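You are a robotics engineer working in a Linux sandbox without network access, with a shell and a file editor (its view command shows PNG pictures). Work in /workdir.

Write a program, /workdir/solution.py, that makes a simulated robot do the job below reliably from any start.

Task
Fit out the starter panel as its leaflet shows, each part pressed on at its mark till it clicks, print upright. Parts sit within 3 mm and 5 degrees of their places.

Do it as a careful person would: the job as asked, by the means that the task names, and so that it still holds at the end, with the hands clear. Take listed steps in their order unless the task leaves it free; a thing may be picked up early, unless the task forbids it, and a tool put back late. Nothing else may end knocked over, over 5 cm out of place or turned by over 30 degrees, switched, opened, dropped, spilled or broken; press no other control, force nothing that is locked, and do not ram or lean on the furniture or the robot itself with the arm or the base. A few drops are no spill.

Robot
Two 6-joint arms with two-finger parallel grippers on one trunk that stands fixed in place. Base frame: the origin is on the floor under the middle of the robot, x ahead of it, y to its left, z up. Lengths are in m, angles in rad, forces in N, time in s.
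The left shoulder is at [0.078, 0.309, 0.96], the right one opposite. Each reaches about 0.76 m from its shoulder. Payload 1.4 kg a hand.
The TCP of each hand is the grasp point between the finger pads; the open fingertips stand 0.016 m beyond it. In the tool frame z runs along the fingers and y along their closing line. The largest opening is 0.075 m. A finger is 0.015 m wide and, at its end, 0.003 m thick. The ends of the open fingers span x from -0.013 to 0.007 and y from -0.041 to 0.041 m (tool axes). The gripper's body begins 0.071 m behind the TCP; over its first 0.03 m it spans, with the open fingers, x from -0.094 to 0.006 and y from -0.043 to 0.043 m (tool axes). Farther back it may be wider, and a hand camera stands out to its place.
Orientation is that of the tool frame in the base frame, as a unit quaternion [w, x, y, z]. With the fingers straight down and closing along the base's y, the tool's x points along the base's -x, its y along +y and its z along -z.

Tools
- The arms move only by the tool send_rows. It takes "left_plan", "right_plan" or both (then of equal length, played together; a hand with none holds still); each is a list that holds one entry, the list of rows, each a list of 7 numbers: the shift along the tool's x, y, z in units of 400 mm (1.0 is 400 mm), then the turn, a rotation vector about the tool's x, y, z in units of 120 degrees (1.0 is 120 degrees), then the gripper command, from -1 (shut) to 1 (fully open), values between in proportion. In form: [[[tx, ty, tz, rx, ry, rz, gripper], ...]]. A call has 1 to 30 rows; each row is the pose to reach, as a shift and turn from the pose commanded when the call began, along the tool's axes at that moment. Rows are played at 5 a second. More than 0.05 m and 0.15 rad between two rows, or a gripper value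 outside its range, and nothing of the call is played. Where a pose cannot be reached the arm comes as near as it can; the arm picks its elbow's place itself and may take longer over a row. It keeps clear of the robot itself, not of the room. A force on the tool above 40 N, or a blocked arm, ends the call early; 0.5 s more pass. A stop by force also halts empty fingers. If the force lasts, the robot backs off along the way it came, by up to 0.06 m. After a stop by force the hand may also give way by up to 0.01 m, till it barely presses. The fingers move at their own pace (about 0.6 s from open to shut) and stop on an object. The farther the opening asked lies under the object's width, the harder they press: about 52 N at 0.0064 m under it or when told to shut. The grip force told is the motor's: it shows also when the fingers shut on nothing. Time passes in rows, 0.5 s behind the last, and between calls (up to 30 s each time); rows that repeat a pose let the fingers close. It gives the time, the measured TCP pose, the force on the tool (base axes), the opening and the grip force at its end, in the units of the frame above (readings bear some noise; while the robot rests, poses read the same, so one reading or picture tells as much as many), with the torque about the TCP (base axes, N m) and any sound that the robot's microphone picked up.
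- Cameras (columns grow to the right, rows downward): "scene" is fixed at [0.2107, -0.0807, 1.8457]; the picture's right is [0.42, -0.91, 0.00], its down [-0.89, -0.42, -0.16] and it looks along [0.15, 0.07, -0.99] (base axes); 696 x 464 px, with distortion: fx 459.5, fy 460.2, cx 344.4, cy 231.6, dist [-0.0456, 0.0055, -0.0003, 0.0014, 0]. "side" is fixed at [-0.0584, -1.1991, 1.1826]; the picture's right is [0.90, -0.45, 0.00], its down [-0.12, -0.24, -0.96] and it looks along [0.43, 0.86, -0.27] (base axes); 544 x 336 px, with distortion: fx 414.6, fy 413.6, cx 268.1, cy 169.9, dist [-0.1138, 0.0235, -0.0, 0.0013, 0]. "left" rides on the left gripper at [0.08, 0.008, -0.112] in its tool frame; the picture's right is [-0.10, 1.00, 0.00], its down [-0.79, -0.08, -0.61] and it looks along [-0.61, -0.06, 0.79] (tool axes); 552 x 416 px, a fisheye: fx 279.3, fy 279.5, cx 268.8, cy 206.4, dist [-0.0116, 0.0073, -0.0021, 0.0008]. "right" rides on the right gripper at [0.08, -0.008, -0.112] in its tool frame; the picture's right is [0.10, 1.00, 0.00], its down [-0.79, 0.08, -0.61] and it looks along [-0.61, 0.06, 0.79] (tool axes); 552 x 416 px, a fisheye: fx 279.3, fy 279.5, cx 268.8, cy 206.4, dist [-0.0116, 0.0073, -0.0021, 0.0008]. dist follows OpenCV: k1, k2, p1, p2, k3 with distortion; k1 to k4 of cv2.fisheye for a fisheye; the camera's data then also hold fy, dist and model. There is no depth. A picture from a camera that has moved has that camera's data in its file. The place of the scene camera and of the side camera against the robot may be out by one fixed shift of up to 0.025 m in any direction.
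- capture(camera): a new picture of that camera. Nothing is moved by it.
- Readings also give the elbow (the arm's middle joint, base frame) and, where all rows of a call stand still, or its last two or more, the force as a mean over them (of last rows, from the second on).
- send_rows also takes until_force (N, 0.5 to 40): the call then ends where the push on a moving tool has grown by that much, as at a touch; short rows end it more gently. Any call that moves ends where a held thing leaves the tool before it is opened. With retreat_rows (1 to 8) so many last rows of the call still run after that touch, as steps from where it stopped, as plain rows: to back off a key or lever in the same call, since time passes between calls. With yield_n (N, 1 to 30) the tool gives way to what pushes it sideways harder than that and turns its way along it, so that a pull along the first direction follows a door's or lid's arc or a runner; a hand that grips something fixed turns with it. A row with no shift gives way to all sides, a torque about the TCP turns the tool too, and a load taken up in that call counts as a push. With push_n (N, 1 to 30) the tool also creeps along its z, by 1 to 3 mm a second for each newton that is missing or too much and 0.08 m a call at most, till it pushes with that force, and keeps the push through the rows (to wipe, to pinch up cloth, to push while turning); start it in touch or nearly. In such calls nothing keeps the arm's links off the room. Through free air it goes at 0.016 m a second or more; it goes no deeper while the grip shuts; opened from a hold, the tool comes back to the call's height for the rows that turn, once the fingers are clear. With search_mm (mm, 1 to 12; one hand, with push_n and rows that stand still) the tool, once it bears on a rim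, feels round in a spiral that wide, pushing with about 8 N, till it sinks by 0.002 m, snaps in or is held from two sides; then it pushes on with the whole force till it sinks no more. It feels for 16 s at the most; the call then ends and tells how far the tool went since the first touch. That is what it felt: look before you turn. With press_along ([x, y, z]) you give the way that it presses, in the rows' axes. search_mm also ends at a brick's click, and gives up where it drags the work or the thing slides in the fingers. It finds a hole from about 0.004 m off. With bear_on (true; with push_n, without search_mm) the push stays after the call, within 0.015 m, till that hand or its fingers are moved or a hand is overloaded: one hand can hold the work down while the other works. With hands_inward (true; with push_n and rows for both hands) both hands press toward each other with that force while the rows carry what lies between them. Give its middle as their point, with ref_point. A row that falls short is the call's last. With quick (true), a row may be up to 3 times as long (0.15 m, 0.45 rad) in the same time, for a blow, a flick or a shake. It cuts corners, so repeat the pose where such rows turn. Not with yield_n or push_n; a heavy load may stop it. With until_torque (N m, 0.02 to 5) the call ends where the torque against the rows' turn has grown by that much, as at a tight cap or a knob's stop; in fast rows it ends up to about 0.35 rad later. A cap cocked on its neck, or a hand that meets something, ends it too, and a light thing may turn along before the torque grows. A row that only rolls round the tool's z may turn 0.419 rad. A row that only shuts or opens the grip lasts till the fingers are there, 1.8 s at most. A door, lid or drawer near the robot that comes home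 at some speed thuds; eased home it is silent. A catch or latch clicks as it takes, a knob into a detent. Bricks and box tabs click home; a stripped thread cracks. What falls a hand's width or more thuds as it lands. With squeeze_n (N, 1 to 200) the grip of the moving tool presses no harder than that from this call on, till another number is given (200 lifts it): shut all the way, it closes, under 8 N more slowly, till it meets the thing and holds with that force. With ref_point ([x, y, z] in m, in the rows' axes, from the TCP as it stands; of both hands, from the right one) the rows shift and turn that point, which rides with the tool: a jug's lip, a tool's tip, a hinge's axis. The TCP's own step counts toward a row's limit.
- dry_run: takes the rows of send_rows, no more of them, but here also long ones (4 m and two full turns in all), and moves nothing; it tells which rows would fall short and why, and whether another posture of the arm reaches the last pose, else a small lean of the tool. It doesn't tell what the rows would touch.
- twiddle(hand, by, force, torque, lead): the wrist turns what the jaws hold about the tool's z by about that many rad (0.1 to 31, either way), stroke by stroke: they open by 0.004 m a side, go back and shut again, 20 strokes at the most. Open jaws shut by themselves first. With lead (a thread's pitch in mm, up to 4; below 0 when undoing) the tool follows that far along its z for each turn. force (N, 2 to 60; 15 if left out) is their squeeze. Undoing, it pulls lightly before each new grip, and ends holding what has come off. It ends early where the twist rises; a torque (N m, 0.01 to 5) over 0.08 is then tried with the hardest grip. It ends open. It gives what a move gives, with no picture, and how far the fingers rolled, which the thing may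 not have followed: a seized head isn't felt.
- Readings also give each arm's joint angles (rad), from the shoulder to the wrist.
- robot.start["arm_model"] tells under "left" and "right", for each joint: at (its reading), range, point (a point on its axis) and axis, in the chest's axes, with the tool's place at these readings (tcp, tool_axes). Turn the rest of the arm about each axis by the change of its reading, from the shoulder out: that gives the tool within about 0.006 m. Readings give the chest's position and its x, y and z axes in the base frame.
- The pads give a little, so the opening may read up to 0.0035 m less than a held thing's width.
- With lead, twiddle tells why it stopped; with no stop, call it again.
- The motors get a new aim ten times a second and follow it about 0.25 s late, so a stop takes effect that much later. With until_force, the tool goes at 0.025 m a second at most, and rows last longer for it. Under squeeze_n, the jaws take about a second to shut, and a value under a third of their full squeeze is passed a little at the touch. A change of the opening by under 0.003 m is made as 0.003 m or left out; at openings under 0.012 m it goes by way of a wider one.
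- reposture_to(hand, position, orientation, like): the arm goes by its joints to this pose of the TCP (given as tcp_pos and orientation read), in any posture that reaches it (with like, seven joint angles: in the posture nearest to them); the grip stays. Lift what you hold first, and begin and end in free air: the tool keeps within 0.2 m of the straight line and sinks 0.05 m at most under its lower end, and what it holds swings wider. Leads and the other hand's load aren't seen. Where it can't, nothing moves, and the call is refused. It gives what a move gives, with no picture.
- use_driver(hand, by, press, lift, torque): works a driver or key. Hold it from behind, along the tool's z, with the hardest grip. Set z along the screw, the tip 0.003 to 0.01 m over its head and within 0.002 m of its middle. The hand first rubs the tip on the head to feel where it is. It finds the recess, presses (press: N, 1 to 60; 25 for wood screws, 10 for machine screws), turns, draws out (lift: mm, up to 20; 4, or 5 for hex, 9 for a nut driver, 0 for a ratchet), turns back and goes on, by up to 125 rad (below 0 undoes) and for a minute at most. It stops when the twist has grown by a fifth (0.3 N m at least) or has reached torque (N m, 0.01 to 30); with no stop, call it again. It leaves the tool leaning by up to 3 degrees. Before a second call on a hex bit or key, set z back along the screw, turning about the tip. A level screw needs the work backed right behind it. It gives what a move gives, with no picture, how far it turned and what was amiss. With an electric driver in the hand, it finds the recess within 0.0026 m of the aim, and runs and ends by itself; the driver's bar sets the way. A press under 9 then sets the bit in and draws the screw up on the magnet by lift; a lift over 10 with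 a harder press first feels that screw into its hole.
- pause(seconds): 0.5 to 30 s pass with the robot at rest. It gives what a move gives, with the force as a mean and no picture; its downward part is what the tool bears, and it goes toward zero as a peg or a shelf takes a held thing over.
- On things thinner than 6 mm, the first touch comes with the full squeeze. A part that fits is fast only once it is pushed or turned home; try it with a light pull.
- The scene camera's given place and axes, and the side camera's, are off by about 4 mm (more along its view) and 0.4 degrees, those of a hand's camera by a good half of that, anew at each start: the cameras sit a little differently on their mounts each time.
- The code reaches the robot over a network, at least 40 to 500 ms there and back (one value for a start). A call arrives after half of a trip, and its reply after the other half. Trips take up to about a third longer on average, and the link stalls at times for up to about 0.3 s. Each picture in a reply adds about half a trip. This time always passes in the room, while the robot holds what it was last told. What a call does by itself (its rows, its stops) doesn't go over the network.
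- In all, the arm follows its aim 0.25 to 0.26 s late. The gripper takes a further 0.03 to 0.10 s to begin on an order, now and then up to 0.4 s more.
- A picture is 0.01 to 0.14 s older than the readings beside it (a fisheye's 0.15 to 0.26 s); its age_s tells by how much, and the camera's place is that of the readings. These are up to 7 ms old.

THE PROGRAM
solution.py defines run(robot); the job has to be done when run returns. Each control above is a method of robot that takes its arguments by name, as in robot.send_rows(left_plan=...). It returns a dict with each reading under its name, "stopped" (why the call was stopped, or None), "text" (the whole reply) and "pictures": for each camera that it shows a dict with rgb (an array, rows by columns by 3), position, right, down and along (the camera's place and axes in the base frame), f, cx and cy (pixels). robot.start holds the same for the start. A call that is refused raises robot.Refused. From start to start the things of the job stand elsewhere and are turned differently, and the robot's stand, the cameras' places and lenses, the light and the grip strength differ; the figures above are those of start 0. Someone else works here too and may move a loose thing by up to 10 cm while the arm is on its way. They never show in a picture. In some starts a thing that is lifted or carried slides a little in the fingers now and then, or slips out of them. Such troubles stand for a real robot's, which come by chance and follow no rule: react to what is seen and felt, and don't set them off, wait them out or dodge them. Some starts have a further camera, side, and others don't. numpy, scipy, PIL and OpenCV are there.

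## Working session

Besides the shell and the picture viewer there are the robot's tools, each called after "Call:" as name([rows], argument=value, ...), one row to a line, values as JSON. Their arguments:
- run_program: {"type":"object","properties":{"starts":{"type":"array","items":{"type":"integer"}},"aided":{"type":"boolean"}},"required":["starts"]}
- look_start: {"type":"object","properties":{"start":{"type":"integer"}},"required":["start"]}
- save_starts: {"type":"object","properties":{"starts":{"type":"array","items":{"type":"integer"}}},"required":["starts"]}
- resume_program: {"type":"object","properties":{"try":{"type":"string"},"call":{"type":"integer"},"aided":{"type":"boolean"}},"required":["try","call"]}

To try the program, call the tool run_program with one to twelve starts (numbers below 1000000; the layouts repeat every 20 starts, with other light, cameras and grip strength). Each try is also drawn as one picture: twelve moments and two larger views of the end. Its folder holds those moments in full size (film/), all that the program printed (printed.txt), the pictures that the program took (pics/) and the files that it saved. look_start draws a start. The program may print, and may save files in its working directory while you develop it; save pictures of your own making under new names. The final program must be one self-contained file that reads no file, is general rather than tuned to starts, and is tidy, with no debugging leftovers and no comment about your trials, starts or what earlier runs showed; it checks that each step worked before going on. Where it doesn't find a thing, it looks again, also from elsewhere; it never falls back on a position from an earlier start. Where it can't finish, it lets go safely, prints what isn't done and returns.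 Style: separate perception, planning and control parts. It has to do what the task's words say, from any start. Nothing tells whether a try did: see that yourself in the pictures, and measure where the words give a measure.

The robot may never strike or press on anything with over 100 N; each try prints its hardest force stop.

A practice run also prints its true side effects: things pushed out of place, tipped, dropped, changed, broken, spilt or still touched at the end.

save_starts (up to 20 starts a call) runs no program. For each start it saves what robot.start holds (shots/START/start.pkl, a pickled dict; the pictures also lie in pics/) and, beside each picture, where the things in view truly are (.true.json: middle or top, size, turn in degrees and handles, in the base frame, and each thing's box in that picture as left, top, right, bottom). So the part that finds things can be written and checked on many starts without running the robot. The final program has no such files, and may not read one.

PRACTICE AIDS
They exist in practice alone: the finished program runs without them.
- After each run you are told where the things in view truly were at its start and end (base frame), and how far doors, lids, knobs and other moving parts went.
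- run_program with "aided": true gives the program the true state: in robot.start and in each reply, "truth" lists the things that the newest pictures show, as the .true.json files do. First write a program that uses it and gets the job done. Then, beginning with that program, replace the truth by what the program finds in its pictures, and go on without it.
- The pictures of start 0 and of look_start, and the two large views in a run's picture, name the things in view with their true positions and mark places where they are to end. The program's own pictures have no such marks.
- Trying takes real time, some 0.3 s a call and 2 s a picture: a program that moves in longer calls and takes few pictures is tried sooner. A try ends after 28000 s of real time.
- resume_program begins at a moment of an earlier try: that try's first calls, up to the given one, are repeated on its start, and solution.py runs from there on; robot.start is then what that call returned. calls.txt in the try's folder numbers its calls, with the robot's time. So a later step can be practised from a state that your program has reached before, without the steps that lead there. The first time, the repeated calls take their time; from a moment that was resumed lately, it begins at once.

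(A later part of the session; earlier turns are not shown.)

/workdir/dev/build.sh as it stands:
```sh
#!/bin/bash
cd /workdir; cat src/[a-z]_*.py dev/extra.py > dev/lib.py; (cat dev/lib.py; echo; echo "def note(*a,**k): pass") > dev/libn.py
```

Call:
run_program(starts=[121,122,124,126,127,129,130,132,120,136,128,146])

```text
start 121: the program ran to its end; ended at 2255 s after 1104 calls; force stops 0; side effects: none; picture: runs/024_start121/film.png
truly, at the start (base frame, m): wide breaker middle [0.513, 0.182, 0.755], turned 32.0 degrees; narrow breaker middle [0.458, 0.275, 0.766], turned -90.0 degrees; narrow breaker middle [0.338, 0.275, 0.766], turned -90.0 degrees; blue timer middle [0.395, 0.335, 0.738], turned 90.0 degrees; relay socket middle [0.231, 0.028, 0.744], turned 179.0 degrees; end stop middle [0.232, -0.217, 0.734], turned 29.0 degrees; rail contactor middle [0.338, 0.135, 0.768], turned -90.0 degrees; overload relay middle [0.473, -0.23, 0.765], turned -90.0 degrees; grey terminal middle [0.226, -0.137, 0.735], turned 0.0 degrees; grey terminal middle [0.229, -0.049, 0.735], turned 21.0 degrees; grey terminal middle [0.343, -0.202, 0.735], turned -71.0 degrees; blue terminal middle [0.357, -0.435, 0.732], turned -90.0 degrees; green terminal middle [0.254, -0.391, 0.735], turned 116.0 degrees; end stop middle [0.298, -0.315, 0.745], turned -90.0 degrees; orange relay middle [0.511, -0.463, 0.73], turned 65.0 degrees; black contact block middle [0.519, -0.325, 0.745], turned 157.0 degrees
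truly, at the end (base frame, m): wide breaker middle [0.465, 0.008, 0.774], turned -90.0 degrees; narrow breaker middle [0.466, -0.028, 0.774], turned -90.0 degrees; narrow breaker middle [0.465, -0.046, 0.774], turned -90.0 degrees; blue timer middle [0.465, -0.066, 0.772], turned -90.0 degrees; relay socket middle [0.465, -0.091, 0.752], turned 90.0 degrees; end stop middle [0.321, -0.124, 0.753], turned -90.0 degrees; rail contactor middle [0.321, 0.013, 0.776], turned -90.0 degrees; overload relay middle [0.321, -0.034, 0.773], turned -90.0 degrees; grey terminal middle [0.321, -0.075, 0.758], turned 90.0 degrees; grey terminal middle [0.321, -0.088, 0.758], turned 91.0 degrees; grey terminal middle [0.321, -0.062, 0.758], turned -89.0 degrees; blue terminal middle [0.321, -0.1, 0.758], turned -90.0 degrees; green terminal middle [0.321, -0.112, 0.758], turned -90.0 degrees; end stop middle [0.465, -0.11, 0.753], turned -90.0 degrees; orange relay middle [0.465, -0.091, 0.781], turned -90.0 degrees; black contact block middle [0.321, 0.013, 0.827], turned -90.0 degrees
Fitting the grey terminal: the grey terminal isn't where it was.
The panel is fitted out.

start 122: the program ran to its end; ended at 1750 s after 925 calls; force stops 0; side effects: none; picture: runs/024_start122/film.png
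truly, at the start (base frame, m): wide breaker middle [0.552, 0.113, 0.752], turned 0.0 degrees; narrow breaker middle [0.458, 0.275, 0.766], turned -90.0 degrees; narrow breaker middle [0.338, 0.275, 0.766], turned -90.0 degrees; blue timer middle [0.458, 0.218, 0.764], turned -90.0 degrees; relay socket middle [0.338, 0.212, 0.744], turned -90.0 degrees; end stop middle [0.243, -0.357, 0.734], turned 106.0 degrees; rail contactor middle [0.338, 0.135, 0.768], turned -90.0 degrees; overload relay middle [0.473, -0.23, 0.765], turned -90.0 degrees; grey terminal middle [0.383, -0.215, 0.75], turned -90.0 degrees; grey terminal middle [0.383, -0.315, 0.75], turned -90.0 degrees; grey terminal middle [0.298, -0.215, 0.75], turned -90.0 degrees; blue terminal middle [0.383, -0.365, 0.75], turned -90.0 degrees; green terminal middle [0.26, -0.267, 0.735], turned -65.0 degrees; end stop middle [0.222, -0.158, 0.734], turned 176.0 degrees; orange relay middle [0.469, -0.422, 0.739], turned -93.0 degrees; black contact block middle [0.392, -0.455, 0.736], turned -77.0 degrees
truly, at the end (base frame, m): wide breaker middle [0.465, 0.008, 0.774], turned -90.0 degrees; narrow breaker middle [0.465, -0.027, 0.774], turned -90.0 degrees; narrow breaker middle [0.465, -0.045, 0.774], turned -89.0 degrees; blue timer middle [0.465, -0.065, 0.772], turned -90.0 degrees; relay socket middle [0.465, -0.091, 0.752], turned -90.0 degrees; end stop middle [0.465, -0.11, 0.753], turned -90.0 degrees; rail contactor middle [0.321, 0.012, 0.776], turned -90.0 degrees; overload relay middle [0.321, -0.034, 0.773], turned -90.0 degrees; grey terminal middle [0.321, -0.089, 0.758], turned -90.0 degrees; grey terminal middle [0.321, -0.076, 0.758], turned -89.0 degrees; grey terminal middle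 [0.321, -0.063, 0.758], turned -90.0 degrees; blue terminal middle [0.321, -0.102, 0.758], turned -90.0 degrees; green terminal middle [0.321, -0.114, 0.758], turned -90.0 degrees; end stop middle [0.321, -0.126, 0.753], turned -90.0 degrees; orange relay middle [0.465, -0.091, 0.781], turned -90.0 degrees; black contact block middle [0.321, 0.012, 0.827], turned 90.0 degrees
The panel is fitted out.

start 124: the program ran to its end; ended at 1906 s after 967 calls; force stops 0; side effects: none; picture: runs/024_start124/film.png
truly, at the start (base frame, m): wide breaker middle [0.458, 0.19, 0.766], turned -90.0 degrees; narrow breaker middle [0.458, 0.325, 0.766], turned -90.0 degrees; narrow breaker middle [0.338, 0.325, 0.766], turned -90.0 degrees; blue timer middle [0.437, 0.4, 0.736], turned 90.0 degrees; relay socket middle [0.323, 0.408, 0.733], turned -83.0 degrees; end stop middle [0.253, -0.22, 0.734], turned -81.0 degrees; rail contactor middle [0.338, 0.185, 0.768], turned -90.0 degrees; overload relay middle [0.473, -0.18, 0.765], turned -90.0 degrees; grey terminal middle [0.383, -0.165, 0.75], turned -90.0 degrees; grey terminal middle [0.383, -0.265, 0.75], turned -90.0 degrees; grey terminal middle [0.231, -0.172, 0.735], turned 147.0 degrees; blue terminal middle [0.286, -0.375, 0.734], turned -90.0 degrees; green terminal middle [0.319, -0.159, 0.735], turned -66.0 degrees; end stop middle [0.243, -0.269, 0.734], turned -117.0 degrees; orange relay middle [0.485, -0.407, 0.73], turned -62.0 degrees; black contact block middle [0.473, -0.258, 0.745], turned -90.0 degrees
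truly, at the end (base frame, m): wide breaker middle [0.465, 0.058, 0.774], turned -90.0 degrees; narrow breaker middle [0.465, 0.023, 0.774], turned -90.0 degrees; narrow breaker middle [0.465, 0.005, 0.774], turned -90.0 degrees; blue timer middle [0.465, -0.015, 0.772], turned -90.0 degrees; relay socket middle [0.465, -0.041, 0.752], turned 90.0 degrees; end stop middle [0.465, -0.061, 0.753], turned -89.0 degrees; rail contactor middle [0.321, 0.062, 0.776], turned -90.0 degrees; overload relay middle [0.321, 0.016, 0.773], turned -90.0 degrees; grey terminal middle [0.321, -0.013, 0.758], turned -90.0 degrees; grey terminal middle [0.321, -0.025, 0.758], turned -89.0 degrees; grey terminal middle [0.321, -0.038, 0.758], turned 89.0 degrees; blue terminal middle [0.321, -0.05, 0.758], turned 90.0 degrees; green terminal middle [0.321, -0.063, 0.758], turned -90.0 degrees; end stop middle [0.321, -0.076, 0.753], turned -91.0 degrees; orange relay middle [0.465, -0.041, 0.781], turned 90.0 degrees; black contact block middle [0.321, 0.062, 0.827], turned -90.0 degrees
Fitting the timer: the timer isn't where it was.
The panel is fitted out.

start 126: the program ran to its end; ended at 2316 s after 1455 calls; force stops 0; side effects: none; picture: runs/024_start126/film.png
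truly, at the start (base frame, m): wide breaker middle [0.582, 0.254, 0.755], turned 0.0 degrees; narrow breaker middle [0.508, 0.375, 0.766], turned -90.0 degrees; narrow breaker middle [0.388, 0.375, 0.766], turned -90.0 degrees; blue timer middle [0.458, 0.459, 0.735], turned 82.0 degrees; relay socket middle [0.388, 0.312, 0.744], turned -90.0 degrees; end stop middle [0.348, -0.165, 0.745], turned -90.0 degrees; rail contactor middle [0.388, 0.235, 0.768], turned -90.0 degrees; overload relay middle [0.523, -0.13, 0.765], turned -90.0 degrees; grey terminal middle [0.433, -0.115, 0.75], turned -90.0 degrees; grey terminal middle [0.433, -0.215, 0.75], turned -90.0 degrees; grey terminal middle [0.282, -0.142, 0.735], turned -136.0 degrees; blue terminal middle [0.284, -0.277, 0.735], turned -16.0 degrees; green terminal middle [0.433, -0.165, 0.75], turned -90.0 degrees; end stop middle [0.348, -0.215, 0.745], turned -90.0 degrees; orange relay middle [0.44, -0.329, 0.737], turned -90.0 degrees; black contact block middle [0.518, -0.371, 0.736], turned -158.0 degrees
truly, at the end (base frame, m): wide breaker middle [0.515, 0.109, 0.774], turned -90.0 degrees; narrow breaker middle [0.515, 0.056, 0.774], turned -90.0 degrees; narrow breaker middle [0.515, 0.074, 0.774], turned -90.0 degrees; blue timer middle [0.516, 0.035, 0.772], turned -90.0 degrees; relay socket middle [0.515, 0.009, 0.752], turned -90.0 degrees; end stop middle [0.371, -0.023, 0.753], turned 90.0 degrees; rail contactor middle [0.371, 0.113, 0.776], turned -90.0 degrees; overload relay middle [0.371, 0.066, 0.773], turned -90.0 degrees; grey terminal middle [0.371, 0.025, 0.758], turned 90.0 degrees; grey terminal middle [0.371, 0.037, 0.758], turned -90.0 degrees; grey terminal middle [0.371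, 0.013, 0.758], turned -90.0 degrees; blue terminal middle [0.371, 0.001, 0.758], turned 90.0 degrees; green terminal middle [0.371, -0.012, 0.758], turned 89.0 degrees; end stop middle [0.515, -0.011, 0.753], turned -91.0 degrees; orange relay middle [0.515, 0.009, 0.781], turned 91.0 degrees; black contact block middle [0.371, 0.113, 0.827], turned 90.0 degrees
Fitting the relay socket: the relay socket didn't click.
Fitting the grey terminal: the grey terminal isn't where it was.
The panel is fitted out.

start 127: the program ran to its end; ended at 1901 s after 1124 calls; force stops 0; side effects: none; picture: runs/024_start127/film.png
truly, at the start (base frame, m): wide breaker middle [0.557, 0.389, 0.752], turned 0.0 degrees; narrow breaker middle [0.458, 0.425, 0.766], turned -90.0 degrees; narrow breaker middle [0.338, 0.425, 0.766], turned -90.0 degrees; blue timer middle [0.414, 0.5, 0.736], turned 90.0 degrees; relay socket middle [0.338, 0.362, 0.744], turned -90.0 degrees; end stop middle [0.285, -0.047, 0.734], turned 174.0 degrees; rail contactor middle [0.338, 0.285, 0.768], turned -90.0 degrees; overload relay middle [0.505, -0.084, 0.751], turned -43.0 degrees; grey terminal middle [0.235, 0.134, 0.735], turned -7.0 degrees; grey terminal middle [0.265, -0.227, 0.735], turned 15.0 degrees; grey terminal middle [0.236, -0.061, 0.735], turned 26.0 degrees; blue terminal middle [0.341, -0.288, 0.732], turned -90.0 degrees; green terminal middle [0.401, -0.063, 0.735], turned -120.0 degrees; end stop middle [0.219, 0.06, 0.734], turned -174.0 degrees; orange relay middle [0.418, -0.295, 0.73], turned -44.0 degrees; black contact block middle [0.473, -0.158, 0.745], turned -90.0 degrees
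truly, at the end (base frame, m): wide breaker middle [0.465, 0.158, 0.774], turned -90.0 degrees; narrow breaker middle [0.465, 0.105, 0.774], turned -90.0 degrees; narrow breaker middle [0.465, 0.123, 0.774], turned -90.0 degrees; blue timer middle [0.465, 0.084, 0.772], turned -90.0 degrees; relay socket middle [0.465, 0.059, 0.752], turned 91.0 degrees; end stop middle [0.465, 0.04, 0.753], turned 90.0 degrees; rail contactor middle [0.321, 0.162, 0.776], turned -90.0 degrees; overload relay middle [0.321, 0.117, 0.773], turned -90.0 degrees; grey terminal middle [0.321, 0.088, 0.758], turned 90.0 degrees; grey terminal middle [0.321, 0.075, 0.758], turned 90.0 degrees; grey terminal middle [0.321, 0.063, 0.758], turned -90.0 degrees; blue terminal middle [0.321, 0.051, 0.758], turned -89.0 degrees; green terminal middle [0.321, 0.038, 0.758], turned 91.0 degrees; end stop middle [0.321, 0.026, 0.753], turned 90.0 degrees; orange relay middle [0.466, 0.058, 0.781], turned 90.0 degrees; black contact block middle [0.322, 0.162, 0.827], turned -90.0 degrees
Fitting the contactor: the contactor isn't where it was.
Fitting the grey terminal: the left arm fell short: out of reach.
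Fitting the grey terminal: the grey terminal isn't where it was.
The panel is fitted out.

start 129: the program ran to its end; ended at 2265 s after 1237 calls; force stops 0; side effects: none; picture: runs/024_start129/film.png
truly, at the start (base frame, m): wide breaker middle [0.522, 0.168, 0.755], turned 18.0 degrees; narrow breaker middle [0.458, 0.325, 0.766], turned -90.0 degrees; narrow breaker middle [0.338, 0.325, 0.766], turned -90.0 degrees; blue timer middle [0.5, 0.391, 0.737], turned 90.0 degrees; relay socket middle [0.282, 0.402, 0.733], turned 161.0 degrees; end stop middle [0.227, -0.018, 0.734], turned 30.0 degrees; rail contactor middle [0.338, 0.185, 0.768], turned -90.0 degrees; overload relay middle [0.474, -0.397, 0.748], turned -90.0 degrees; grey terminal middle [0.383, -0.165, 0.75], turned -90.0 degrees; grey terminal middle [0.31, -0.38, 0.733], turned -90.0 degrees; grey terminal middle [0.244, -0.146, 0.735], turned -57.0 degrees; blue terminal middle [0.235, -0.274, 0.735], turned -23.0 degrees; green terminal middle [0.319, -0.145, 0.735], turned -66.0 degrees; end stop middle [0.247, -0.195, 0.734], turned -66.0 degrees; orange relay middle [0.493, -0.229, 0.739], turned -109.0 degrees; black contact block middle [0.394, -0.38, 0.743], turned 66.0 degrees
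truly, at the end (base frame, m): wide breaker middle [0.465, 0.059, 0.774], turned -90.0 degrees; narrow breaker middle [0.466, 0.023, 0.774], turned -90.0 degrees; narrow breaker middle [0.465, 0.006, 0.774], turned -90.0 degrees; blue timer middle [0.465, -0.014, 0.772], turned -90.0 degrees; relay socket middle [0.465, -0.04, 0.752], turned 90.0 degrees; end stop middle [0.321, -0.075, 0.754], turned 90.0 degrees; rail contactor middle [0.321, 0.063, 0.776], turned -90.0 degrees; overload relay middle [0.321, 0.016, 0.773], turned -90.0 degrees; grey terminal middle [0.321, -0.012, 0.758], turned -90.0 degrees; grey terminal middle [0.321, -0.036, 0.758], turned 90.0 degrees; grey terminal middle [0.321, -0.024, 0.758], turned 90.0 degrees; blue terminal middle [0.321, -0.048, 0.758], turned 89.0 degrees; green terminal middle [0.321, -0.063, 0.758], turned -90.0 degrees; end stop middle [0.465, -0.061, 0.753], turned -90.0 degrees; orange relay middle [0.465, -0.04, 0.781], turned -91.0 degrees; black contact block middle [0.321, 0.063, 0.827], turned -90.0 degrees
Fitting the narrow breaker: something is in the way of the left hand.
Fitting the relay socket: the left arm fell short: stopped in row 17 (left hand): the held thing left the tool; the commanded pose is now the measured one.
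Fitting the end stop: the end stop didn't click.
The panel is fitted out.

start 130: the program ran to its end; ended at 1867 s after 1143 calls; force stops 0; side effects: none; picture: runs/024_start130/film.png
truly, at the start (base frame, m): wide breaker middle [0.596, 0.143, 0.753], turned 0.0 degrees; narrow breaker middle [0.508, 0.275, 0.766], turned -90.0 degrees; narrow breaker middle [0.388, 0.275, 0.766], turned -90.0 degrees; blue timer middle [0.505, 0.332, 0.738], turned 90.0 degrees; relay socket middle [0.393, 0.351, 0.733], turned -115.0 degrees; end stop middle [0.319, -0.392, 0.734], turned 32.0 degrees; rail contactor middle [0.388, 0.135, 0.768], turned -90.0 degrees; overload relay middle [0.523, -0.23, 0.765], turned -90.0 degrees; grey terminal middle [0.433, -0.215, 0.75], turned -90.0 degrees; grey terminal middle [0.433, -0.315, 0.75], turned -90.0 degrees; grey terminal middle [0.304, -0.204, 0.735], turned 17.0 degrees; blue terminal middle [0.418, -0.434, 0.732], turned -90.0 degrees; green terminal middle [0.284, -0.006, 0.735], turned 117.0 degrees; end stop middle [0.29, -0.325, 0.734], turned -160.0 degrees; orange relay middle [0.531, -0.456, 0.73], turned -177.0 degrees; black contact block middle [0.561, -0.371, 0.745], turned -38.0 degrees
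truly, at the end (base frame, m): wide breaker middle [0.515, 0.008, 0.774], turned -90.0 degrees; narrow breaker middle [0.515, -0.028, 0.774], turned -90.0 degrees; narrow breaker middle [0.515, -0.046, 0.774], turned -90.0 degrees; blue timer middle [0.516, -0.066, 0.772], turned -90.0 degrees; relay socket middle [0.515, -0.091, 0.752], turned 90.0 degrees; end stop middle [0.515, -0.111, 0.754], turned 90.0 degrees; rail contactor middle [0.371, 0.012, 0.776], turned -90.0 degrees; overload relay middle [0.371, -0.034, 0.773], turned -90.0 degrees; grey terminal middle [0.371, -0.076, 0.758], turned -90.0 degrees; grey terminal middle [0.371, -0.063, 0.758], turned -90.0 degrees; grey terminal middle [0.371, -0.088, 0.758], turned 90.0 degrees; blue terminal middle [0.371, -0.101, 0.758], turned -90.0 degrees; green terminal middle [0.371, -0.114, 0.758], turned 91.0 degrees; end stop middle [0.371, -0.125, 0.753], turned -90.0 degrees; orange relay middle [0.515, -0.091, 0.781], turned -89.0 degrees; black contact block middle [0.371, 0.012, 0.827], turned 90.0 degrees
The panel is fitted out.

start 132: the program ran to its end; ended at 1526 s after 946 calls; force stops 0; side effects: none; picture: runs/024_start132/film.png
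truly, at the start (base frame, m): wide breaker middle [0.557, 0.25, 0.752], turned -17.0 degrees; narrow breaker middle [0.458, 0.325, 0.766], turned -90.0 degrees; narrow breaker middle [0.338, 0.325, 0.766], turned -90.0 degrees; blue timer middle [0.458, 0.268, 0.764], turned -90.0 degrees; relay socket middle [0.338, 0.262, 0.744], turned -90.0 degrees; end stop middle [0.243, -0.33, 0.734], turned 142.0 degrees; rail contactor middle [0.338, 0.185, 0.768], turned -90.0 degrees; overload relay middle [0.516, -0.335, 0.751], turned 13.0 degrees; grey terminal middle [0.383, -0.165, 0.75], turned -90.0 degrees; grey terminal middle [0.383, -0.265, 0.75], turned -90.0 degrees; grey terminal middle [0.275, -0.238, 0.735], turned 10.0 degrees; blue terminal middle [0.383, -0.315, 0.75], turned -90.0 degrees; green terminal middle [0.383, -0.215, 0.75], turned -90.0 degrees; end stop middle [0.276, -0.132, 0.734], turned -88.0 degrees; orange relay middle [0.433, -0.4, 0.73], turned -170.0 degrees; black contact block middle [0.508, -0.231, 0.745], turned -50.0 degrees
truly, at the end (base frame, m): wide breaker middle [0.465, 0.058, 0.774], turned -90.0 degrees; narrow breaker middle [0.465, 0.004, 0.774], turned -90.0 degrees; narrow breaker middle [0.465, 0.023, 0.774], turned -90.0 degrees; blue timer middle [0.465, -0.016, 0.772], turned -90.0 degrees; relay socket middle [0.465, -0.041, 0.752], turned 90.0 degrees; end stop middle [0.465, -0.061, 0.754], turned -90.0 degrees; rail contactor middle [0.321, 0.062, 0.776], turned -90.0 degrees; overload relay middle [0.321, 0.016, 0.773], turned -90.0 degrees; grey terminal middle [0.321, -0.026, 0.758], turned -90.0 degrees; grey terminal middle [0.321, -0.013, 0.758], turned -89.0 degrees; grey terminal middle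 [0.321, -0.038, 0.758], turned 91.0 degrees; blue terminal middle [0.321, -0.05, 0.758], turned -89.0 degrees; green terminal middle [0.321, -0.062, 0.758], turned 90.0 degrees; end stop middle [0.321, -0.075, 0.753], turned -90.0 degrees; orange relay middle [0.465, -0.041, 0.781], turned -91.0 degrees; black contact block middle [0.322, 0.062, 0.827], turned 90.0 degrees
The panel is fitted out.

start 120: the program ran to its end; ended at 2961 s after 1456 calls; force stops 0; side effects: none; picture: runs/024_start120/film.png
truly, at the start (base frame, m): wide breaker middle [0.648, 0.147, 0.752], turned 0.0 degrees; narrow breaker middle [0.558, 0.275, 0.766], turned -90.0 degrees; narrow breaker middle [0.438, 0.275, 0.766], turned -90.0 degrees; blue timer middle [0.558, 0.218, 0.764], turned -90.0 degrees; relay socket middle [0.417, 0.317, 0.744], turned 99.0 degrees; end stop middle [0.441, -0.429, 0.732], turned -90.0 degrees; rail contactor middle [0.438, 0.135, 0.768], turned -90.0 degrees; overload relay middle [0.573, -0.23, 0.765], turned -90.0 degrees; grey terminal middle [0.325, -0.218, 0.735], turned 109.0 degrees; grey terminal middle [0.492, -0.205, 0.735], turned 113.0 degrees; grey terminal middle [0.414, -0.208, 0.735], turned 19.0 degrees; blue terminal middle [0.355, -0.363, 0.735], turned 0.0 degrees; green terminal middle [0.347, -0.292, 0.735], turned 0.0 degrees; end stop middle [0.398, -0.315, 0.745], turned -90.0 degrees; orange relay middle [0.611, -0.31, 0.739], turned -18.0 degrees; black contact block middle [0.523, -0.463, 0.736], turned -7.0 degrees
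truly, at the end (base frame, m): wide breaker middle [0.565, 0.01, 0.774], turned -90.0 degrees; narrow breaker middle [0.566, -0.046, 0.774], turned -90.0 degrees; narrow breaker middle [0.566, -0.028, 0.774], turned -90.0 degrees; blue timer middle [0.566, -0.066, 0.772], turned -90.0 degrees; relay socket middle [0.566, -0.09, 0.752], turned -90.0 degrees; end stop middle [0.441, -0.433, 0.731], turned -90.0 degrees; rail contactor middle [0.421, 0.013, 0.776], turned -90.0 degrees; overload relay middle [0.422, -0.034, 0.774], turned -91.0 degrees; grey terminal middle [0.459, 0.179, 0.735], turned 3.0 degrees; grey terminal middle [0.422, -0.063, 0.758], turned -89.0 degrees; grey terminal middle [0.414, -0.207, 0.735], turned 14.0 degrees; blue terminal middle [0.356, -0.362, 0.735], turned -5.0 degrees; green terminal middle [0.348, -0.291, 0.735], turned -6.0 degrees; end stop middle [0.566, -0.109, 0.754], turned -91.0 degrees; orange relay middle [0.611, -0.309, 0.739], turned -20.0 degrees; black contact block middle [0.523, -0.463, 0.736], turned -7.0 degrees
Fitting the wide breaker: something is in the way of the left hand.
Fitting the relay socket: something is in the way of the right hand.
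Fitting the grey terminal: the right arm fell short: out of reach.
Fitting the grey terminal: the right arm fell short: out of reach.
Fitting the grey terminal: something is in the way of the right hand.
Fitting the grey terminal: something is in the way of the right hand.
Fitting the grey terminal: something is in the way of the right hand.
Fitting the grey terminal: something is in the way of the right hand.
Fitting the grey terminal: something is in the way of the right hand.
Fitting the grey terminal: something is in the way of the right hand.
Fitting the grey terminal: something is in the way of the right hand.
Fitting the grey terminal: something is in the way of the right hand.
Fitting the grey terminal: something is in the way of the right hand.
Fitting the grey terminal: something is in the way of the right hand.
Fitting the grey terminal: something is in the way of the right hand.
Not fitted: grey terminal, grey terminal, blue terminal, green terminal, end stop, contact block, orange relay, duct cover.

start 136: the program ran to its end; ended at 1451 s after 895 calls; force stops 0; side effects: none; picture: runs/024_start136/film.png
truly, at the start (base frame, m): wide breaker middle [0.638, 0.187, 0.754], turned 0.0 degrees; narrow breaker middle [0.558, 0.325, 0.766], turned -90.0 degrees; narrow breaker middle [0.438, 0.325, 0.766], turned -90.0 degrees; blue timer middle [0.504, 0.383, 0.738], turned 90.0 degrees; relay socket middle [0.41, 0.404, 0.733], turned -78.0 degrees; end stop middle [0.398, -0.215, 0.745], turned -90.0 degrees; rail contactor middle [0.438, 0.185, 0.768], turned -90.0 degrees; overload relay middle [0.61, -0.229, 0.751], turned 9.0 degrees; grey terminal middle [0.398, -0.379, 0.733], turned -90.0 degrees; grey terminal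 middle [0.349, -0.307, 0.735], turned -39.0 degrees; grey terminal middle [0.341, -0.149, 0.735], turned 65.0 degrees; blue terminal middle [0.346, -0.234, 0.735], turned -173.0 degrees; green terminal middle [0.334, -0.098, 0.735], turned 4.0 degrees; end stop middle [0.48, -0.143, 0.734], turned 62.0 degrees; orange relay middle [0.604, -0.31, 0.739], turned 58.0 degrees; black contact block middle [0.523, -0.412, 0.736], turned -90.0 degrees
truly, at the end (base frame, m): wide breaker middle [0.565, 0.059, 0.774], turned -90.0 degrees; narrow breaker middle [0.459, -0.296, 0.766], turned 121.0 degrees; narrow breaker middle [0.518, -0.223, 0.766], turned -130.0 degrees; blue timer middle [0.504, 0.386, 0.738], turned 90.0 degrees; relay socket middle [0.41, 0.404, 0.733], turned -78.0 degrees; end stop middle [0.398, -0.214, 0.745], turned -90.0 degrees; rail contactor middle [0.438, 0.186, 0.768], turned -90.0 degrees; overload relay middle [0.61, -0.227, 0.751], turned 5.0 degrees; grey terminal middle [0.335, -0.419, 0.726], turned -60.0 degrees; grey terminal middle [0.349, -0.305, 0.735], turned -47.0 degrees; grey terminal middle [0.341, -0.148, 0.735], turned 64.0 degrees; blue terminal middle [0.347, -0.232, 0.735], turned -152.0 degrees; green terminal middle [0.334, -0.097, 0.735], turned -1.0 degrees; end stop middle [0.48, -0.142, 0.734], turned 61.0 degrees; orange relay middle [0.604, -0.309, 0.739], turned 57.0 degrees; black contact block middle [0.523, -0.412, 0.736], turned -90.0 degrees
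Fitting the narrow breaker: the narrow breaker didn't click.
Fitting the narrow breaker: the narrow breaker didn't click.
Fitting the narrow breaker: the narrow breaker has slid in the fingers.
Not fitted: narrow breaker, narrow breaker, timer, relay socket, end stop, contactor, overload relay, grey terminal, grey terminal, grey terminal, blue terminal, green terminal, end stop, contact block, orange relay, duct cover.

start 128: the program ran to its end; ended at 2018 s after 1041 calls; force stops 0; side effects: none; picture: runs/024_start128/film.png
truly, at the start (base frame, m): wide breaker middle [0.551, 0.195, 0.752], turned 0.0 degrees; narrow breaker middle [0.458, 0.325, 0.766], turned -90.0 degrees; narrow breaker middle [0.338, 0.325, 0.766], turned -90.0 degrees; blue timer middle [0.458, 0.268, 0.764], turned -90.0 degrees; relay socket middle [0.267, 0.381, 0.74], turned -4.0 degrees; end stop middle [0.236, 0.015, 0.734], turned -29.0 degrees; rail contactor middle [0.384, 0.156, 0.751], turned -42.0 degrees; overload relay middle [0.47, -0.422, 0.742], turned 113.0 degrees; grey terminal middle [0.39, -0.158, 0.735], turned 175.0 degrees; grey terminal middle [0.383, -0.265, 0.75], turned -90.0 degrees; grey terminal middle [0.242, -0.265, 0.735], turned 19.0 degrees; blue terminal middle [0.383, -0.315, 0.75], turned -90.0 degrees; green terminal middle [0.383, -0.215, 0.75], turned -90.0 degrees; end stop middle [0.25, -0.171, 0.734], turned 59.0 degrees; orange relay middle [0.473, -0.325, 0.749], turned -90.0 degrees; black contact block middle [0.5, -0.175, 0.745], turned 24.0 degrees
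truly, at the end (base frame, m): wide breaker middle [0.465, 0.059, 0.774], turned -90.0 degrees; narrow breaker middle [0.466, 0.005, 0.774], turned -91.0 degrees; narrow breaker middle [0.465, 0.023, 0.774], turned -91.0 degrees; blue timer middle [0.465, -0.015, 0.772], turned -90.0 degrees; relay socket middle [0.465, -0.041, 0.752], turned -90.0 degrees; end stop middle [0.321, -0.076, 0.754], turned -90.0 degrees; rail contactor middle [0.321, 0.062, 0.776], turned -90.0 degrees; overload relay middle [0.321, 0.017, 0.773], turned -90.0 degrees; grey terminal middle [0.321, -0.037, 0.758], turned 91.0 degrees; grey terminal middle [0.321, -0.012, 0.758], turned 90.0 degrees; grey terminal middle [0.321, -0.024, 0.758], turned 90.0 degrees; blue terminal middle [0.321, -0.049, 0.758], turned 89.0 degrees; green terminal middle [0.321, -0.062, 0.758], turned -89.0 degrees; end stop middle [0.465, -0.062, 0.753], turned -90.0 degrees; orange relay middle [0.465, -0.041, 0.781], turned 90.0 degrees; black contact block middle [0.321, 0.062, 0.827], turned -90.0 degrees
Fitting the overload relay: the overload relay can't be taken that way after all.
The panel is fitted out.

start 146: the program ran to its end; ended at 3432 s after 2040 calls; force stops 0; side effects: none; picture: runs/024_start146/film.png
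truly, at the start (base frame, m): wide breaker middle [0.583, 0.254, 0.755], turned 0.0 degrees; narrow breaker middle [0.508, 0.375, 0.766], turned -90.0 degrees; narrow breaker middle [0.388, 0.375, 0.766], turned -90.0 degrees; blue timer middle [0.459, 0.459, 0.735], turned 82.0 degrees; relay socket middle [0.388, 0.312, 0.744], turned -90.0 degrees; end stop middle [0.348, -0.165, 0.745], turned -90.0 degrees; rail contactor middle [0.388, 0.235, 0.768], turned -90.0 degrees; overload relay middle [0.523, -0.13, 0.765], turned -90.0 degrees; grey terminal middle [0.433, -0.115, 0.75], turned -90.0 degrees; grey terminal middle [0.433, -0.215, 0.75], turned -90.0 degrees; grey terminal middle [0.282, -0.142, 0.735], turned -136.0 degrees; blue terminal middle [0.283, -0.277, 0.735], turned -16.0 degrees; green terminal middle [0.433, -0.165, 0.75], turned -90.0 degrees; end stop middle [0.348, -0.215, 0.745], turned -90.0 degrees; orange relay middle [0.44, -0.329, 0.737], turned -90.0 degrees; black contact block middle [0.518, -0.372, 0.736], turned -158.0 degrees
truly, at the end (base frame, m): wide breaker middle [0.516, 0.11, 0.774], turned -90.0 degrees; narrow breaker middle [0.516, 0.057, 0.774], turned -90.0 degrees; narrow breaker middle [0.516, 0.075, 0.774], turned -90.0 degrees; blue timer middle [0.516, 0.037, 0.772], turned -90.0 degrees; relay socket middle [0.516, 0.01, 0.752], turned 91.0 degrees; end stop middle [0.372, -0.023, 0.754], turned 90.0 degrees; rail contactor middle [0.372, 0.113, 0.776], turned -90.0 degrees; overload relay middle [0.372, 0.067, 0.773], turned -90.0 degrees; grey terminal middle [0.372, 0.038, 0.758], turned -90.0 degrees; grey terminal middle [0.372, 0.026, 0.758], turned -90.0 degrees; grey terminal middle [0.372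, 0.014, 0.758], turned -90.0 degrees; blue terminal middle [0.372, 0.002, 0.758], turned -90.0 degrees; green terminal middle [0.372, -0.011, 0.758], turned 89.0 degrees; end stop middle [0.516, -0.009, 0.753], turned -90.0 degrees; orange relay middle [0.515, 0.01, 0.781], turned 91.0 degrees; black contact block middle [0.372, 0.113, 0.827], turned 90.0 degrees
Fitting the relay socket: the contactor isn't where it was.
Fitting the relay socket: the relay socket didn't click.
Fitting the relay socket: the relay socket didn't click.
Fitting the relay socket: the relay socket didn't click.
Fitting the relay socket: the relay socket didn't click.
Fitting the relay socket: the relay socket didn't click.
The panel is fitted out.
```

```bash
cd /workdir && wc -l src/* && cat dev/mk.sh && ls dev tmp/*.py | tr '\n' ' '
```

```text
    68 src/a_geometry.py
   132 src/b_shapes.py
   141 src/c_kit.py
   139 src/d_robot.py
   220 src/e_vision.py
   160 src/f_calibration.py
   298 src/g_finding.py
   114 src/g_scene.py
   208 src/h_planning.py
   274 src/i_regrasp.py
   208 src/k_arm.py
   477 src/l_skills.py
  2439 total
#!/bin/bash
cd /workdir; bash dev/build.sh; (echo "import os; os.environ['OPENBLAS_NUM_THREADS']='1'"; cat dev/lib.py; for f in "$@"; do cat dev/$f.py; done) > solution.py; python -m py_compile solution.py
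tmp/b1.py tmp/beam.py tmp/cal.py tmp/cov.py tmp/d1.py tmp/d2.py tmp/d3.py tmp/d4.py tmp/d5.py tmp/d6.py tmp/d7.py tmp/d8.py tmp/d9.py tmp/dims.py tmp/dims2.py tmp/dims3.py tmp/e1.py tmp/e2.py tmp/e20.py tmp/e21.py tmp/e22.py tmp/e23.py tmp/e24.py tmp/e2o.py tmp/e3.py tmp/e4.py tmp/ed.py tmp/exp.py tmp/f1.py tmp/f2.py tmp/f3.py tmp/f4.py tmp/f5.py tmp/f6.py tmp/f7.py tmp/f8.py tmp/f9.py tmp/fin.py tmp/fin2.py tmp/g_finding_half.py tmp/ins.py tmp/j1.py tmp/j2.py tmp/j3.py tmp/j4.py tmp/j5.py tmp/j6.py tmp/j7.py tmp/j8.py tmp/j9.py tmp/k1.py tmp/k10.py tmp/k2.py tmp/k3.py tmp/k4.py tmp/k5.py tmp/k6.py tmp/k7.py tmp/k8.py tmp/k9.py tmp/kin.py tmp/lg.py tmp/mkres.py tmp/mkw.py tmp/p0.py tmp/p1.py tmp/p10.py tmp/p11.py tmp/p2.py tmp/p3.py tmp/p4.py tmp/p5.py tmp/p6.py tmp/p7.py tmp/p8.py tmp/p9.py tmp/pan.py tmp/pan3.py tmp/pan4.py tmp/plot.py tmp/q1.py tmp/q10.py tmp/q11.py tmp/q12.py tmp/q13.py tmp/q14.py tmp/q15.py tmp/q16.py tmp/q17.py tmp/q18.py tmp/q2.py tmp/q3.py tmp/q4.py tmp/q5.py tmp/q6.py tmp/q7.py tmp/q8.py tmp/q9.py tmp/r1.py tmp/ramp.py tmp/sb.py tmp/sh.py tmp/stiff.py tmp/sv.py tmp/t1.py tmp/t2.py tmp/t3.py tmp/t4.py tmp/t5.py tmp/t6.py tmp/t7.py tmp/t_panel.py tmp/tr.py tmp/truth.py tmp/v1.py tmp/v2.py tmp/v3.py tmp/x.py  dev: base0.py build.sh data.py e1.py e2.py e3.py extra.py final.py lib.py libn.py mk.sh mont.py r0.py show.py x0.py x1.py x2.py x3.py x4.py y0.py y1.py z1.py z2.py 
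```

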